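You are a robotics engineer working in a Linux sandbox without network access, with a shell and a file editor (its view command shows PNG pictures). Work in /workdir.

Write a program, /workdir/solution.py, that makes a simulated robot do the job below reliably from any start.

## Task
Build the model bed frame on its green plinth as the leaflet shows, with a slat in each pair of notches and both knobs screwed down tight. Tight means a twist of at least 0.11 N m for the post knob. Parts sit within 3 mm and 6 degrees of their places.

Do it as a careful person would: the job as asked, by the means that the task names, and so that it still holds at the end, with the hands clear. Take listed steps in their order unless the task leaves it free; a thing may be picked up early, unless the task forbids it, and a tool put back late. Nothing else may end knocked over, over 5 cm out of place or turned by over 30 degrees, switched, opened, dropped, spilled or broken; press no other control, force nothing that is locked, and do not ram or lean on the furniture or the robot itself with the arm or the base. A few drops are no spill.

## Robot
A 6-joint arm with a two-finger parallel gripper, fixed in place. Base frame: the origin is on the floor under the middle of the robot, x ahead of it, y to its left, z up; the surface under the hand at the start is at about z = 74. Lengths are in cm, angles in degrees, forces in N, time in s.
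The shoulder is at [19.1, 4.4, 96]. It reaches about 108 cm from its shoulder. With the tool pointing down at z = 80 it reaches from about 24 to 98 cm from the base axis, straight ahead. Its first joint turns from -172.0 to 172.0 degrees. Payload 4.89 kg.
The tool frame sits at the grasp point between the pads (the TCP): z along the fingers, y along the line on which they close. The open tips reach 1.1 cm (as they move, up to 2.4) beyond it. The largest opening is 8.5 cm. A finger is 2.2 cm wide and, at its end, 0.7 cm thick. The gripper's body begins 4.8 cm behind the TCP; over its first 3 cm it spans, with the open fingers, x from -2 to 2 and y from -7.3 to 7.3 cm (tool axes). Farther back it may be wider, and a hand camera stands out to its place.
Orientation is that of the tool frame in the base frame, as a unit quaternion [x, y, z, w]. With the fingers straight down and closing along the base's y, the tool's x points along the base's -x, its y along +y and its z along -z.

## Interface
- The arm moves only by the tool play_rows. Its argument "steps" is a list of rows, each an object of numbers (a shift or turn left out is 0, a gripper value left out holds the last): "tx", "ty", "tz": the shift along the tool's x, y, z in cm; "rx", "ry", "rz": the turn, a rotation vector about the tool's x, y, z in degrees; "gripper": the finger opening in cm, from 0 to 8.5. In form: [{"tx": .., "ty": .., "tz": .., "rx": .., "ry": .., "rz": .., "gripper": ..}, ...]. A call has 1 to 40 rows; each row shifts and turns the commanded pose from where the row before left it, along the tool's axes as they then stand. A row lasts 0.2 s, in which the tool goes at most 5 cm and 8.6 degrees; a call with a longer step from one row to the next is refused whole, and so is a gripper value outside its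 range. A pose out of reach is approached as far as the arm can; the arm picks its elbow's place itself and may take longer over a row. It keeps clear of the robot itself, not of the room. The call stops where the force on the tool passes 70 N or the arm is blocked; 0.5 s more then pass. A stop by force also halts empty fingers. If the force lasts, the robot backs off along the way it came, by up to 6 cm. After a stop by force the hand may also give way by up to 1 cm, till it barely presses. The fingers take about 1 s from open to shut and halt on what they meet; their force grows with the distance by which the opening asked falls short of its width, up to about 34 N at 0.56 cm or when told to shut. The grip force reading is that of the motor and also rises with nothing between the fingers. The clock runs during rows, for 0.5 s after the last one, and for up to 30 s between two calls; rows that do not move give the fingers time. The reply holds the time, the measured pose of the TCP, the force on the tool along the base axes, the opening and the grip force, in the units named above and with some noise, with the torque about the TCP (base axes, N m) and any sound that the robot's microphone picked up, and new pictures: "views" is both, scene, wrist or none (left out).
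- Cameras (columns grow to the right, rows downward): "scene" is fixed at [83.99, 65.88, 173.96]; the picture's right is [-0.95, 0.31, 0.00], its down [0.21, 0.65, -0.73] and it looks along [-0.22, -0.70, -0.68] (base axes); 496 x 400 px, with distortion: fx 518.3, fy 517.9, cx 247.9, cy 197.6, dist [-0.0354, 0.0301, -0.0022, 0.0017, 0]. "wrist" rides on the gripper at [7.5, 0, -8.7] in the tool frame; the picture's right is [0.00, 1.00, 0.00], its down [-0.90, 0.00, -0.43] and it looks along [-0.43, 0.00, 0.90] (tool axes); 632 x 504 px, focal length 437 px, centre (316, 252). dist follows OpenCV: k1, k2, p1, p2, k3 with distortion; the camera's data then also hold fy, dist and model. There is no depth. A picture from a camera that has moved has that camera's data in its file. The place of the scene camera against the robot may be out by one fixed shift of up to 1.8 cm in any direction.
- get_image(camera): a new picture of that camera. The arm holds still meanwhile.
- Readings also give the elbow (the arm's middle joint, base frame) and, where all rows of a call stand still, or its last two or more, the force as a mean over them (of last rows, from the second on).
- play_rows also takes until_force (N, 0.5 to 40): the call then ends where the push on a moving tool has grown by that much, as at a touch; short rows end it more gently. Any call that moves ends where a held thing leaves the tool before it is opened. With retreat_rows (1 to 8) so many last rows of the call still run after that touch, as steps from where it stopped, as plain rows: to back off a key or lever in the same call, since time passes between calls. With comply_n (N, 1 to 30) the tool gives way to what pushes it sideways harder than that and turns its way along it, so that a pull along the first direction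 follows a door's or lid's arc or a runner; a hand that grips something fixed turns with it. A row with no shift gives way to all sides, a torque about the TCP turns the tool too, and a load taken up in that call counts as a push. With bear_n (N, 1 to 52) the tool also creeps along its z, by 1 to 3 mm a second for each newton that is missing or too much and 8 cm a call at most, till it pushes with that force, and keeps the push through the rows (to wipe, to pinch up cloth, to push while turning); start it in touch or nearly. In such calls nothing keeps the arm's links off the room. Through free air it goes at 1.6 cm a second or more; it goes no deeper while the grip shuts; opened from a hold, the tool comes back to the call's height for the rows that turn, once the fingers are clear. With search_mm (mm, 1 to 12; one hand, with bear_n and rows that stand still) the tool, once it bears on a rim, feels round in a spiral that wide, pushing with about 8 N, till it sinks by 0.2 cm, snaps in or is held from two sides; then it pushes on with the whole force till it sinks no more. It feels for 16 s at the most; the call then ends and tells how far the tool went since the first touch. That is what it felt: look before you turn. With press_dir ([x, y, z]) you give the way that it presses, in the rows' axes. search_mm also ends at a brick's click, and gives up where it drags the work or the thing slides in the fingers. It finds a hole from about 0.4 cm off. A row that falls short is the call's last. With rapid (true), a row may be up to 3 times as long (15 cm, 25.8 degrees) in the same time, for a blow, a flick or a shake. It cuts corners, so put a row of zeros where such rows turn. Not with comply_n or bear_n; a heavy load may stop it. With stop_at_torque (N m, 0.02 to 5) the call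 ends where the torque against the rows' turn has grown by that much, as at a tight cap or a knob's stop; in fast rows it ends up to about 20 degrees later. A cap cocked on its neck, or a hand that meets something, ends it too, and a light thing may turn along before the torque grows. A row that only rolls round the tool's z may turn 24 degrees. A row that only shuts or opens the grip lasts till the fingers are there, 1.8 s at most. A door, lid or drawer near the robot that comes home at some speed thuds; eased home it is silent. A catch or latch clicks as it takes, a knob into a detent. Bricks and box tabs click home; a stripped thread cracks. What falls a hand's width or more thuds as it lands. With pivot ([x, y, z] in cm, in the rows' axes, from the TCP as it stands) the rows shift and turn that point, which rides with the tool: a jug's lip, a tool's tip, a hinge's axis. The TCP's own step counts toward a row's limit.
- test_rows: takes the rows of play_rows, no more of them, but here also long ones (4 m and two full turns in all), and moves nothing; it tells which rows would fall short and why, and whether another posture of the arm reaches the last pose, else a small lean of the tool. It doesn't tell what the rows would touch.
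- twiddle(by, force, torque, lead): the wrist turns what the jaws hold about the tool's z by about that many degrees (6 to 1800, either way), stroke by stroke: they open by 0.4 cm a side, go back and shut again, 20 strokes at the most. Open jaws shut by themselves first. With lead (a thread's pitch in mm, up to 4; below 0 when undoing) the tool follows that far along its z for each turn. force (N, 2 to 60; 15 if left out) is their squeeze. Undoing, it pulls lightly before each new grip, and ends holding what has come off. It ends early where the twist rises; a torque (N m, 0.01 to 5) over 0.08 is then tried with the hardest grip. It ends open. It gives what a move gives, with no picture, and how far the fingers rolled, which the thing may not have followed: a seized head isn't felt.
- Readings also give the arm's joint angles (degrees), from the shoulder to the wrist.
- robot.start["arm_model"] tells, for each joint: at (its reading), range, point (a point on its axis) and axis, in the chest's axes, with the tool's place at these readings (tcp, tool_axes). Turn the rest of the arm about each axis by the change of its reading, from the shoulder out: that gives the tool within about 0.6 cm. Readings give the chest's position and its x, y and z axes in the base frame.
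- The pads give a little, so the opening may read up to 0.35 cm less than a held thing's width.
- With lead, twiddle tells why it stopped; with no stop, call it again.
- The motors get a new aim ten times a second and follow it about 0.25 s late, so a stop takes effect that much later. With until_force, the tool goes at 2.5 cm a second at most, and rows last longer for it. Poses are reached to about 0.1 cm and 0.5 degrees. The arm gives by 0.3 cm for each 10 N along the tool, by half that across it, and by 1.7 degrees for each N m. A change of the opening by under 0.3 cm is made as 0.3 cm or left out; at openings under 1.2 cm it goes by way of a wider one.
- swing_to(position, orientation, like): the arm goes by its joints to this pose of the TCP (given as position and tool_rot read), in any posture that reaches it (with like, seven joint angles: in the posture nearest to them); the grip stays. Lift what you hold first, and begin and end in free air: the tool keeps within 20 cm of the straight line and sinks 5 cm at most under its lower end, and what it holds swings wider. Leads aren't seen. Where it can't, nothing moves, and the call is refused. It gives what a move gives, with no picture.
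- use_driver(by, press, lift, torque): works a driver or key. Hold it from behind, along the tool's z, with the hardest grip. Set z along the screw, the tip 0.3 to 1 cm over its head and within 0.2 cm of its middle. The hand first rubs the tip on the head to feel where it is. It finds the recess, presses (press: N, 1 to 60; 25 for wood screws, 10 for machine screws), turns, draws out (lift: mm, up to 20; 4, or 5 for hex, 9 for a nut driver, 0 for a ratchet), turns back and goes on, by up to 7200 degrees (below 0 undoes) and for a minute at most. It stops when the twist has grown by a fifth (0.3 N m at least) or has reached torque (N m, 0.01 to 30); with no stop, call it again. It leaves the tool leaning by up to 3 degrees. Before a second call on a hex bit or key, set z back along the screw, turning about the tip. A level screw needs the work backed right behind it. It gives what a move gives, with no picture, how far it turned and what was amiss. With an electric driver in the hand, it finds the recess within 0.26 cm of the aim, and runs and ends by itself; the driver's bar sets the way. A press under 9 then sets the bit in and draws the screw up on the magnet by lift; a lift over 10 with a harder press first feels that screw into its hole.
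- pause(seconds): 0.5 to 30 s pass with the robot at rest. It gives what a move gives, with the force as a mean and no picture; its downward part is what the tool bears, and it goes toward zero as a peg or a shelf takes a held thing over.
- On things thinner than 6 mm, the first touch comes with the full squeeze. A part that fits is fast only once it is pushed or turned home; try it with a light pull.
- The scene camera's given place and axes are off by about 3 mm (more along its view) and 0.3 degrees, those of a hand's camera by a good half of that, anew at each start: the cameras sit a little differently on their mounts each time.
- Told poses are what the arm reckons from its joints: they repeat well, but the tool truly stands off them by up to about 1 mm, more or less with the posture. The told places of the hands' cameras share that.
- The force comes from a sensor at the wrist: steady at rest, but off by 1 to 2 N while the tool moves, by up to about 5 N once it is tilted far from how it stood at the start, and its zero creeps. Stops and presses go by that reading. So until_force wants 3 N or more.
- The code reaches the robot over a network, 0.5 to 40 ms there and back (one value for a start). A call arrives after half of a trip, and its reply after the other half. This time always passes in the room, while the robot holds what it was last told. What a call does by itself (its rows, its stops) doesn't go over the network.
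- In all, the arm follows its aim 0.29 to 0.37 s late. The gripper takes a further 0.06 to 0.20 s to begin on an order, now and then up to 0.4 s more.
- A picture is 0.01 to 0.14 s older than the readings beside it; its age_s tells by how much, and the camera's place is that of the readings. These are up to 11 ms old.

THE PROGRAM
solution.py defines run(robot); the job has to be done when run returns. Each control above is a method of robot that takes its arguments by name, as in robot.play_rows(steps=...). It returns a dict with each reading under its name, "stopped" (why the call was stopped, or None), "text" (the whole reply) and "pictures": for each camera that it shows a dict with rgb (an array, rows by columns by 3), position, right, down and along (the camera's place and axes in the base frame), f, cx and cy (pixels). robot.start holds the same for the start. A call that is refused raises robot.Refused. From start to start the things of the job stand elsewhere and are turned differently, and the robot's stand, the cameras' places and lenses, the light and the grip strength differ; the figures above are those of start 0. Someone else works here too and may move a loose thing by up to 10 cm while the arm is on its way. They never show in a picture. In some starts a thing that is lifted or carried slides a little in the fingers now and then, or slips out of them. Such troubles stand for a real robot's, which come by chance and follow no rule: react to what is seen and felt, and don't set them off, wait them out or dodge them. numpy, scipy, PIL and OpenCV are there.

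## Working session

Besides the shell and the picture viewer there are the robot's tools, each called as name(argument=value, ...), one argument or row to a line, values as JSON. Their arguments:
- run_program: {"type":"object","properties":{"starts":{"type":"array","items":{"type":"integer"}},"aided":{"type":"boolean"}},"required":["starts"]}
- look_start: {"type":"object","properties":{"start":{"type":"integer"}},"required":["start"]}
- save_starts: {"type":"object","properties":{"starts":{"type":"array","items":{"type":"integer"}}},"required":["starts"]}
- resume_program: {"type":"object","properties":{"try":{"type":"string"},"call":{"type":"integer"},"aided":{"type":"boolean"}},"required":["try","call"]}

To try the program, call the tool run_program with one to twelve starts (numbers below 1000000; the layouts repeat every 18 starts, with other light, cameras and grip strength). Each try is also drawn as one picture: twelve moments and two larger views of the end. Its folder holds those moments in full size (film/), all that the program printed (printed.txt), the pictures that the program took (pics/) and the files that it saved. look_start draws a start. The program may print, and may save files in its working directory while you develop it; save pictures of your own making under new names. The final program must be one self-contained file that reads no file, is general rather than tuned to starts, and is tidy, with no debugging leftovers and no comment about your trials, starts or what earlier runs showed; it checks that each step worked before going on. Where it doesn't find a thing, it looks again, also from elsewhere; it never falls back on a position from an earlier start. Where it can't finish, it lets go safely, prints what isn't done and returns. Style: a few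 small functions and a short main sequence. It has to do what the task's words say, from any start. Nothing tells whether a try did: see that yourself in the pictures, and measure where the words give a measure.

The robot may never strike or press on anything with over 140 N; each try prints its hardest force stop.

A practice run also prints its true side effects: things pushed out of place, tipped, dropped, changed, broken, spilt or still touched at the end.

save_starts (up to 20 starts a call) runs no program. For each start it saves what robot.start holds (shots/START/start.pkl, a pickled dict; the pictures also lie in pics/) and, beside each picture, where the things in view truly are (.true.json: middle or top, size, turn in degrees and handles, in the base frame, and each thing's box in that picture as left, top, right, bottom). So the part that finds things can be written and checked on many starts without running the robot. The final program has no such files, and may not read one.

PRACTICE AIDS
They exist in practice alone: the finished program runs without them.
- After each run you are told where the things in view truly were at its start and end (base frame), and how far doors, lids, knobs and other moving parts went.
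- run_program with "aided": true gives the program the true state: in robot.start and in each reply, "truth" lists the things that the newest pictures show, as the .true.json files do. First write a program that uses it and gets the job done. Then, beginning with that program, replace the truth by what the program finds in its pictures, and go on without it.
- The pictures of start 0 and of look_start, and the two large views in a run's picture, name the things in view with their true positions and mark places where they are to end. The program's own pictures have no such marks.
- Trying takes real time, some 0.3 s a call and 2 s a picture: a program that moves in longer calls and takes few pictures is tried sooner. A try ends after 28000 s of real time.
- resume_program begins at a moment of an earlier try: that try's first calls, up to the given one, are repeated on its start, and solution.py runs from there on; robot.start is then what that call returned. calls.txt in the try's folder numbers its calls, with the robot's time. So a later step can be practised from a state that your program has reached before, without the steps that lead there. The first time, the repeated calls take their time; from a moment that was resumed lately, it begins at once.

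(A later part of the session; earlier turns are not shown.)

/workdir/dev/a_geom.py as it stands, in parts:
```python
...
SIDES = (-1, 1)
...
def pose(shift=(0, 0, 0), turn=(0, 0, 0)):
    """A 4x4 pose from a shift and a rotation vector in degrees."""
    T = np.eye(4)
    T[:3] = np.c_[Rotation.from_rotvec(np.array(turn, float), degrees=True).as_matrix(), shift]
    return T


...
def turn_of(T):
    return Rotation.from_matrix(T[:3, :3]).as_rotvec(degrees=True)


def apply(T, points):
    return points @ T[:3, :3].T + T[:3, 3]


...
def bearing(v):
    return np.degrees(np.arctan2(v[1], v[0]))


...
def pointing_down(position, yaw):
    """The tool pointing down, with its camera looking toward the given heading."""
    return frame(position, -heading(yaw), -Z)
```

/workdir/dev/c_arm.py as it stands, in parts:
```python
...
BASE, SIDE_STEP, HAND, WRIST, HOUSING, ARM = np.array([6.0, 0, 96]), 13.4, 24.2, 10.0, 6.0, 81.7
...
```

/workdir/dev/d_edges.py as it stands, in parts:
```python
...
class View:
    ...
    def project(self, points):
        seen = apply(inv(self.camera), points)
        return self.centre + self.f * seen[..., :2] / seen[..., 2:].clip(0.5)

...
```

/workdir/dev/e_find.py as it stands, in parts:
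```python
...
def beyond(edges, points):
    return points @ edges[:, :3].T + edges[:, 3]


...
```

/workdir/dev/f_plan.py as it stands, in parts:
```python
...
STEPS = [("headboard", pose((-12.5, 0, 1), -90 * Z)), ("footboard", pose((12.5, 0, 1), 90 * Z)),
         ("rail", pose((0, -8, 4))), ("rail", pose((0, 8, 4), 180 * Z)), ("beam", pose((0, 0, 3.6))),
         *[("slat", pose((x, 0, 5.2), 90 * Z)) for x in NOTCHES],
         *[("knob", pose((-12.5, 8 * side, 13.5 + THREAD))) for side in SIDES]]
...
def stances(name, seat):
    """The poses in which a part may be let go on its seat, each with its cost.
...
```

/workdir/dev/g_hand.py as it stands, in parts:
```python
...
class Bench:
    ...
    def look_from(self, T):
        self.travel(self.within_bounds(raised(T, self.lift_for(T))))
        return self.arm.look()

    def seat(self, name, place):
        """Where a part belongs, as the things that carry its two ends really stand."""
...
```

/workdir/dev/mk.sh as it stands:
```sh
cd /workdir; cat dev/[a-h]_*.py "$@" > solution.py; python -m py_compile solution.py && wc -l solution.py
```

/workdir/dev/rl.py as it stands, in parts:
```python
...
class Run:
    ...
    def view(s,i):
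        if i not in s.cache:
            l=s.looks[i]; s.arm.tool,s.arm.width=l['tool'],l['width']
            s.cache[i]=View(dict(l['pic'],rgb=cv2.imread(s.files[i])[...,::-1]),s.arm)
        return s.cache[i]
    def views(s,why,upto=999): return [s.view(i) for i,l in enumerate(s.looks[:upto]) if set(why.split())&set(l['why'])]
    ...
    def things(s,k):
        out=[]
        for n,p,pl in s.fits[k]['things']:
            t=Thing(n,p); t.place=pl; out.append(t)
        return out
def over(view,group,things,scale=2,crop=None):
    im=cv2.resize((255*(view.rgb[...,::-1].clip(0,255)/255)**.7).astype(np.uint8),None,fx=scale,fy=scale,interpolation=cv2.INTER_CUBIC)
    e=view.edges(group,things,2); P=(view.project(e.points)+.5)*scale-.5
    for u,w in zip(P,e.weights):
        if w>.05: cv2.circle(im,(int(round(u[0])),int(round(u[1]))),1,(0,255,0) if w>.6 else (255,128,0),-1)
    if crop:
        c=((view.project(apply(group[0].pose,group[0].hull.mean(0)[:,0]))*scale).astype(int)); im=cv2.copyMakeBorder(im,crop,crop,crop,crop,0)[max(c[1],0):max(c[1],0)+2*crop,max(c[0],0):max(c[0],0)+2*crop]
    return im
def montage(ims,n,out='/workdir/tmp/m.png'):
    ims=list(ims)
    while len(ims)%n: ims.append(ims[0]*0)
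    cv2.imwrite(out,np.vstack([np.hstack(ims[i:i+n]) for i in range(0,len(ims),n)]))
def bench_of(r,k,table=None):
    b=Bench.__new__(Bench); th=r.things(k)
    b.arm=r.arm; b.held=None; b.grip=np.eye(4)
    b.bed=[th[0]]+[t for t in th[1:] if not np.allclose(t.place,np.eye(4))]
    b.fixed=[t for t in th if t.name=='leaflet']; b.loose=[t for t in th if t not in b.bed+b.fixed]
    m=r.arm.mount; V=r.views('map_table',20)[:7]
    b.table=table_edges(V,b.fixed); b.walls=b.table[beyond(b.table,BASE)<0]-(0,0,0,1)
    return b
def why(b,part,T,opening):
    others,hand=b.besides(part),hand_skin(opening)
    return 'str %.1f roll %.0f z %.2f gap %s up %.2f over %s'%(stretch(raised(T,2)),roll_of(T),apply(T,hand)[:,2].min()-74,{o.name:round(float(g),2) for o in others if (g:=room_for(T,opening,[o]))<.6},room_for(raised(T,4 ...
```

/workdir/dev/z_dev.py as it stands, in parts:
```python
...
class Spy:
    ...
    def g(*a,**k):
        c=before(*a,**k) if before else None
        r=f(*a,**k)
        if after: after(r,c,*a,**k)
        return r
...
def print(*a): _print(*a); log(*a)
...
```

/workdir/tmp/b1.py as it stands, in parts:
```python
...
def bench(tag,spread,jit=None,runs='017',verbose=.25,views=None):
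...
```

View /workdir/tmp/m.png

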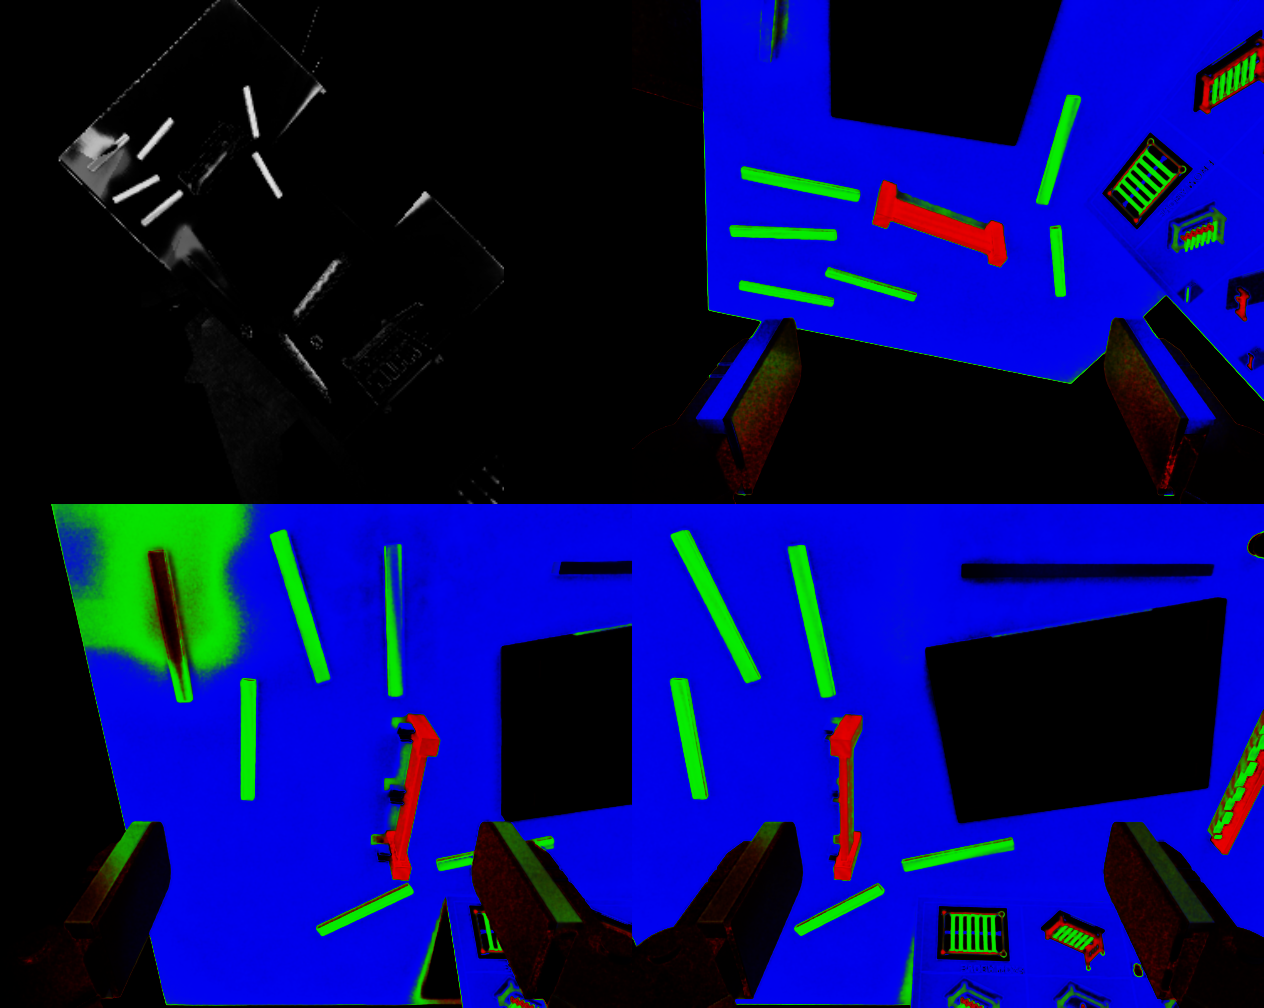

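```bash
cd /workdir; cat > tmp/e5.py <<'E'
from rl import *
r=Run(sys.argv[1]); ims=[]
for n in map(int,sys.argv[2:]):
    k=[i for i,f in enumerate(r.fits) if f['views'][-1]==n and len(f['group'])==1][-1 if 'confirm' in r.looks[n]['why'] else 0]
    f=r.fits[k]; th=r.things(k); part=th[f['group'][0]]; part.pose=f['after']
    l=r.looks[n]; g=inv(l['tool'])@part.pose; print(n,f['kind'],'in tool',g[:3,3],turn_of(g),'tool z',l['tool'][:3,2],l['width'])
    ims.append(over(r.view(n),[part],th,1))
montage(ims,2)
E
./py tmp/e5.py 020_start27 31 32 33 34; grep -n "^2[0-9][0-9]\|^1[0-9][0-9]" runs/020_start27/calls.txt | sed -n 20,50p | cut -c1-200
```

```text
31 ROUGHLY in tool [-4.474 -0.116 13.803] [  -0.694 -179.707   -0.221] tool z [ 0.002  0.005 -1.   ] 2.27
32 AS_GRIPPED in tool [-4.542 -0.076  2.77 ] [  0.055 180.     -0.   ] tool z [ 0.004 -0.    -1.   ] 1.2
33 AS_GRIPPED in tool [-4.608 -0.097  2.77 ] [ -0.263 180.     -0.   ] tool z [-0.01  -0.006 -1.   ] 1.2
34 AS_GRIPPED in tool [-4.652 -0.102  2.77 ] [ -0.442 179.999  -0.   ] tool z [ 0.001  0.013 -1.   ] 1.2
119:119 331.4 s play_rows
120:120 335.2 s play_rows
121:121 335.2 s get_image
122:122 336.7 s play_rows
123:123 340.0 s play_rows
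124:124 343.0 s play_rows
125:125 346.1 s play_rows
126:126 348.6 s play_rows
127:127 348.6 s get_image
128:128 350.3 s play_rows
129:129 351.2 s play_rows
130:130 352.1 s play_rows
131:131 355.3 s play_rows
132:132 358.4 s play_rows
133:133 361.4 s play_rows
134:134 363.8 s play_rows
135:135 363.8 s get_image
136:136 365.2 s play_rows
137:137 366.1 s play_rows
138:138 369.5 s play_rows
139:139 372.6 s play_rows
140:140 375.6 s play_rows
141:141 380.9 s play_rows
142:142 383.9 s play_rows
143:143 385.6 s play_rows
144:144 387.3 s play_rows
145:145 394.3 s play_rows
146:146 395.9 s play_rows
147:147 397.6 s play_rows
148:148 397.6 s get_image
149:149 401.4 s play_rows
```

View /workdir/tmp/m.png

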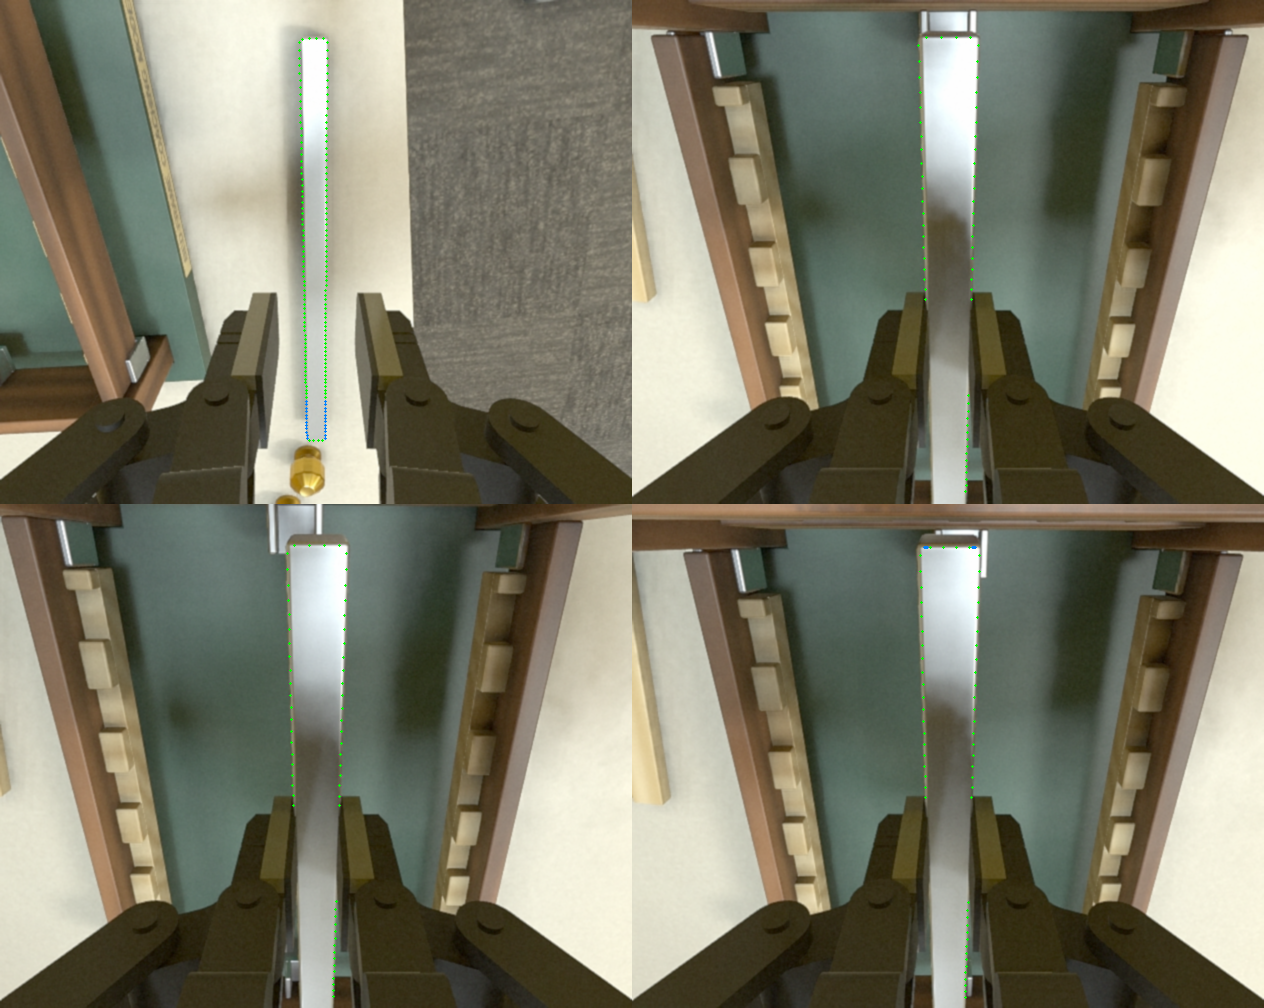

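```bash
cd /workdir; cat > tmp/e6.py <<'E'
from rl import *
ims=[]
for name in ('020_start27','020_start18','020_start22','020_start23'):
    r=Run(name)
    ks=[i for i,f in enumerate(r.fits) if len(f['group'])==1 and f['things'][f['group'][0]][0]=='beam' and f['kind'] in('ROUGHLY','AS_GRIPPED') and len(f['views'])==1]
    for k in ([ks[0],ks[1],ks[-2],ks[-1]] if len(ks)>2 else ks):
        f=r.fits[k]; th=r.things(k); part=th[f['group'][0]]; part.pose=f['after']; v=r.view(f['views'][0])
        ends=[v.project(apply(part.pose,np.array([s*12,0,1.6]))) for s in SIDES]; e=min(ends,key=lambda p:p[1]).astype(int)
        tr=[t for t in r.looks[f['views'][0]]['truth'] if t['name']=='center beam'][0]
        print(name,f['kind'],'%.2f'%f['q'],(tr['centre']-apply(part.pose,.8*Z))@part.pose[:3,:3],tr['tilt'],(inv(r.looks[f['views'][0]]['tool'])@part.pose)[:3,3],(inv(r.looks[f['views'][0]]['tool'])@part.pose)[0,0].round(2))
        im=over(v,[part],th,4); im=cv2.copyMakeBorder(im,160,160,160,160,0)[e[1]*4+60:e[1]*4+260,e[0]*4:e[0]*4+320]; ims.append(im)
montage(ims,4)
E
./py tmp/e6.py
```

```text
020_start27 ROUGHLY 0.69 [-0.109  0.064  0.   ] 0 [-4.474 -0.116 13.803] -1.0
020_start27 AS_GRIPPED 0.95 [-0.26   0.129 -0.293] 2 [-4.542 -0.076  2.77 ] -1.0
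020_start27 ROUGHLY 0.87 [-0.206  0.05  -0.   ] 0 [-4.521  0.117 13.773] -1.0
020_start27 AS_GRIPPED 0.80 [-0.166  0.107 -0.019] 0 [-4.466 -0.065  2.68 ] -1.0
020_start18 ROUGHLY 0.88 [-0.006  0.093  0.   ] 0 [-4.655  1.328 13.899] -1.0
020_start18 AS_GRIPPED 0.97 [-0.067  0.106  0.009] 1 [-4.476  0.004  2.898] -1.0
020_start22 ROUGHLY 0.76 [-0.098 -0.021  0.   ] 0 [-4.623 -0.08  13.728] -1.0
020_start22 AS_GRIPPED 0.80 [-0.137 -0.062 -0.084] 0 [-4.52   0.037  2.65 ] -1.0
020_start23 ROUGHLY 0.78 [-0.055  0.029  0.   ] 0 [-4.499 -0.078 13.785] -1.0
020_start23 AS_GRIPPED 0.92 [-0.096 -0.017 -0.028] 0 [-4.52  -0.027  2.74 ] -1.0
```

View /workdir/tmp/m.png

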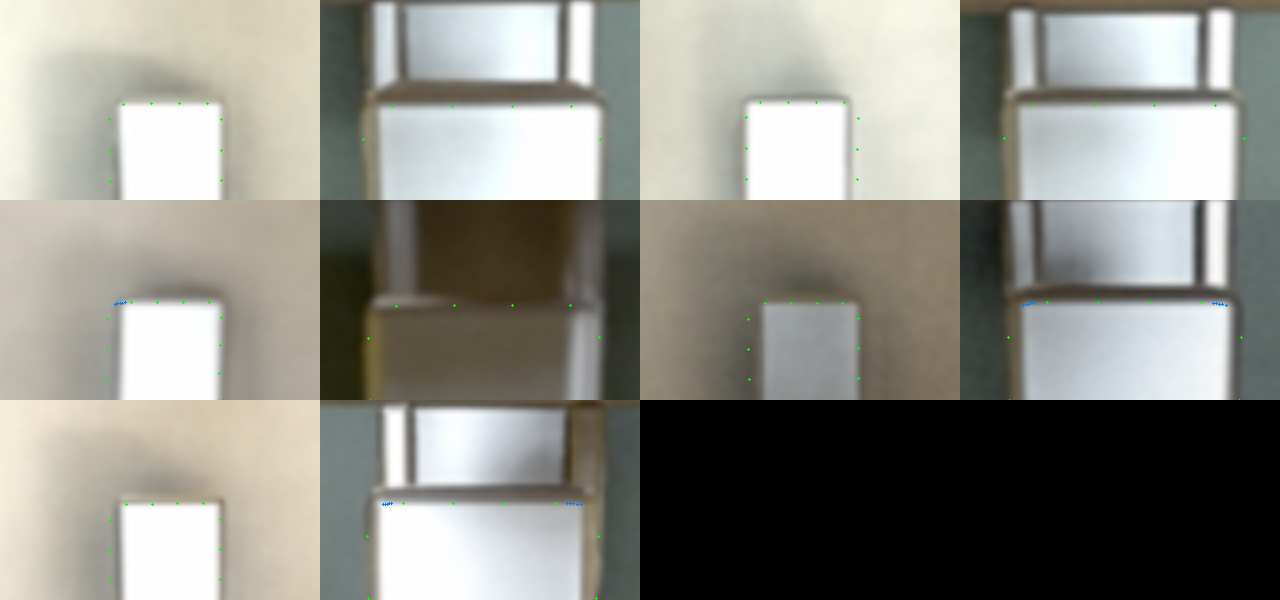

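```bash
cd /workdir; cat > tmp/e7.py <<'E'
from rl import *
for name,n in (('020_start27',59),('020_start22',36),('020_start22',73),('020_start22',74),('020_start27',112)):
    r=Run(name)
    k=[i for i,f in enumerate(r.fits) if f['views'][-1]==n][-1]; f=r.fits[k]
    b=bench_of(r,k); kk=k-1; part=b.things[r.fits[kk]['group'][0]]
    ch=f['after']@inv(b.bed[0].pose)
    for t in b.bed: t.pose=ch@t.pose
    tool=r.looks[n]['tool']; grip=inv(tool)@part.pose
    nm,place=STEPS[len(b.bed)-1]; seat=b.seat(nm,place)
    st=min((s for c,s in stances(nm,seat)),key=lambda s:norm(s[:3,:3]-part.pose[:3,:3]))
    T=st@inv(grip); print(name,n,len(b.bed),'stance',turn_of(inv(seat)@st),'tool in part',inv(grip)[:3,3],inv(grip)[:3,2]); print('   ',why(b,part,T,1.9))
E
./py tmp/e7.py; sed -n '/778.6 Trouble/,/1520.8 knob/p' runs/020_start22/log.txt | grep -v "knob" | cut -c1-170
```

```text
020_start27 59 7 stance [0. 0. 0.] tool in part [ 0.977 -0.06   2.5  ] [-0.  0. -1.]
    str 55.4 roll 6 z 5.35 gap {'beam': 0.12} up 2.50 over [0. 0. 0.]
020_start22 36 6 stance [18.  0.  0.] tool in part [0.934 0.028 2.52 ] [ 0. -0. -1.]
    str 52.7 roll -3 z 5.31 gap {'headboard': 0.31, 'beam': 0.12} up 1.80 over [0. 0. 0.]
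020_start22 73 11 stance [  0.   0. 180.] tool in part [-0.94  -0.032  2.58 ] [ 0.  0. -1.]
    str 55.2 roll 5 z 5.28 gap {'beam': 0.2} up 2.50 over [0. 0. 0.]
020_start22 74 11 stance [  0.   0. 180.] tool in part [-0.814 -0.03   2.433] [-0.059  0.    -0.998]
    str 56.7 roll 5 z 5.16 gap {'beam': -0.0, 'slat': 0.59} up 2.42 over [0. 0. 0.]
020_start27 112 11 stance [ 0.  0. -0.] tool in part [ 1.05  -0.055  2.56 ] [-0.002 -0.    -1.   ]
    str 60.6 roll 17 z 5.32 gap {'beam': 0.16} up 2.46 over [0. 0. 0.]
   778.6 Trouble: the slat can't be put in as it is held.
#  800.0    find plinth [ 62.53 -29.92  74.  ] 52
#  839.7    fit map_table plinth WHOLE_BED v84 q0.84 [ 0.05 -0.03  0.01] [0.1 0.1 0.1] 
#  839.7    find leaflet [ 84.5 -54.5  74. ] -144
#  867.0    fit find_parts slat ROUGHLY v88 q0.48 [ 0.09 -0.31 -0.  ] [-0.  -0.  -1.9] 
#  867.0    find slat [103.75 -44.21  74.  ] 132
   867.0 survey 11 3 [ 36.9 112.6  82.6 -41.3]
   867.0 slat
   867.0 Trouble: no slat is in sight that can be put in.
#  893.9    find plinth [ 62.54 -29.97  74.  ] 52
#  931.7    fit map_table plinth WHOLE_BED v99 q0.81 [0.07 0.01 0.04] [ 0.2  0.1 -0.1] 
#  931.7    find leaflet [ 84.5 -54.5  74. ] -144
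#  958.4    fit find_parts slat ROUGHLY v103 q0.65 [-0.    0.07  0.  ] [-0.  -0.   0.5] 
#  958.4    find slat [103.72 -44.25  74.  ] 133
   958.4 survey 11 3 [ 37.1 112.8  82.5 -41.5]
   958.4 slat
   958.4 Trouble: no slat is in sight that can be put in.
#  985.1    find plinth [ 62.98 -29.44  74.  ] 53
# 1022.1    fit map_table plinth WHOLE_BED v114 q0.82 [-0.62  0.03  0.03] [ 0.1  0.1 -0.1] 
# 1022.1    find leaflet [ 85. -55.  74.] -148
# 1047.9    fit find_parts slat ROUGHLY v118 q0.63 [ 0.   -0.03 -0.  ] [ 0.  -0.   0.4] 
# 1047.9    find slat [104.25 -44.73  74.  ] 133
  1047.9 survey 11 3 [ 37.  112.8  82.5 -41.5]
  1047.9 slat
  1047.9 Trouble: no slat is in sight that can be put in.
  1075.2    find plinth NONE
# 1108.5    find plinth [ 62.95 -29.41  74.  ] 52
# 1147.3    fit map_table plinth WHOLE_BED v133 q0.81 [-0.63 -0.01  0.03] [0.1 0.2 0. ] 
# 1147.3    find leaflet [ 84.5 -55.   74. ] -144
# 1173.0    fit find_parts slat ROUGHLY v137 q0.59 [-0. -0.  0.] [ 0.  -0.   0.6] 
# 1173.0    find slat [103.29 -43.68  74.  ] 133
  1173.0 survey 11 3 [ 37.  112.8  82.8 -41.5]
  1173.0 slat
  1173.0 Trouble: no slat is in sight that can be put in.
# 1194.0    find plinth [ 63.09 -29.33  74.  ] 53
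# 1234.1    fit map_table plinth WHOLE_BED v147 q0.38 [0.02 0.05 0.03] [ 0.1  0.1 -0.4] 
  1234.1 Trouble: the bed isn't where it was.
# 1257.8    find plinth [ 63.38 -28.76  74.  ] 52
# 1297.7    fit map_table plinth WHOLE_BED v157 q0.45 [ 0.24 -0.06  0.09] [ 0.   0.1 -0. ] 
  1297.7 Trouble: the bed isn't where it was.
# 1321.8    find plinth [ 63.34 -28.8   74.  ] 52
# 1361.7    fit map_table plinth WHOLE_BED v167 q0.46 [ 0.27 -0.08  0.06] [0.1 0.2 0. ] 
# 1361.7    find leaflet [ 84.5 -54.5  74. ] -144
# 1388.2    fit find_parts slat ROUGHLY v171 q0.66 [-0.01  0.08  0.  ] [ 0.   0.  -0.8] 
# 1388.2    find slat [103.71 -44.26  74.  ] 132
  1388.2 survey 11 3 [ 83.1 -41.   36.8 112.4]
  1388.2 slat
  1388.2 Trouble: no slat is in sight that can be put in.
# 1415.0    find plinth [ 62.51 -30.    74.  ] 52
# 1451.7    fit map_table plinth WHOLE_BED v182 q0.82 [ 0.12 -0.    0.03] [ 0.1  0.1 -0. ] 
# 1451.7    find leaflet [ 84.  -54.5  74. ] -144
# 1477.6    fit find_parts slat ROUGHLY v186 q0.56 [-0.01  0.1   0.  ] [-0.  0.  1.] 
# 1477.6    find slat [ 68.08 -21.91  80.45] 142
  1477.6 survey 11 3 [ 37.1 112.8  82.5 -41.5]
  1477.6 slat
# 1490.8    fit take slat ROUGHLY v187 q1.00 [-0.01 -0.07  0.  ] [ 0.   0.  -0.1] truth [ 0.03  0.05 -0.1 ] yaw -0.2 tilt 5
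# 1500.2    fit line_up slat AS_GRIPPED v188 q0.88 [-0.01 -0.02  0.  ] [-0. -0. -0.] truth [ 0.01  0.01 -0.01] yaw -0.4 tilt 7
# 1500.2    fit line_up slat SLID v188 q0.97 [ 0.01 -0.02  0.22] [ 0.  -0.2 -0.1] truth [-0.01  0.01 -0.23] yaw -0.3 tilt 7
# 1500.2    fit line_up plinth WHOLE_BED v188 q0.77 [ 0.03 -0.11 -0.05] [0.  0.1 0. ] 
# 1505.7    down 0.13 
# 1520.8    fit confirm plinth WHOLE_BED v190 q0.79 [0.01 0.08 0.05] [ 0.1 -0.  -0. ] 
# 1520.8    fit confirm slat SEATED v190 q0.97 [-0.02  0.    0.  ] [ 0.  -0.   0.3] truth [-0.04  0.03 -0.09] yaw -0.5 tilt 0
# 1520.8    fit confirm slat ASKEW v190 q0.96 [-0.02  0.    0.05] [0.2 0.  0.4] truth [-0.04  0.03 -0.13] yaw -0.5 tilt 0
```

```bash
cd /workdir; cat > dev/y_survey.py <<'E'
def build(bench): pass
def find_parts(bench, views, turn):
    front = max(bench.table, key=lambda edge: beyond(edge[None], BASE)[0])
    middle = bench.bed[0].position - front[:3] * (beyond(front[None], bench.bed[0].position) + 12) + 38 * Z
    for along in (-36, -14, 14, 36)[::1 if turn != 50 else -1]:
        views.append(bench.look_from(pointing_down(middle + along * np.cross(front[:3], Z), bearing(-front) + turn)))
E
sh dev/mk.sh dev/y_survey.py dev/z_dev.py
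```

```text
1053 solution.py
```

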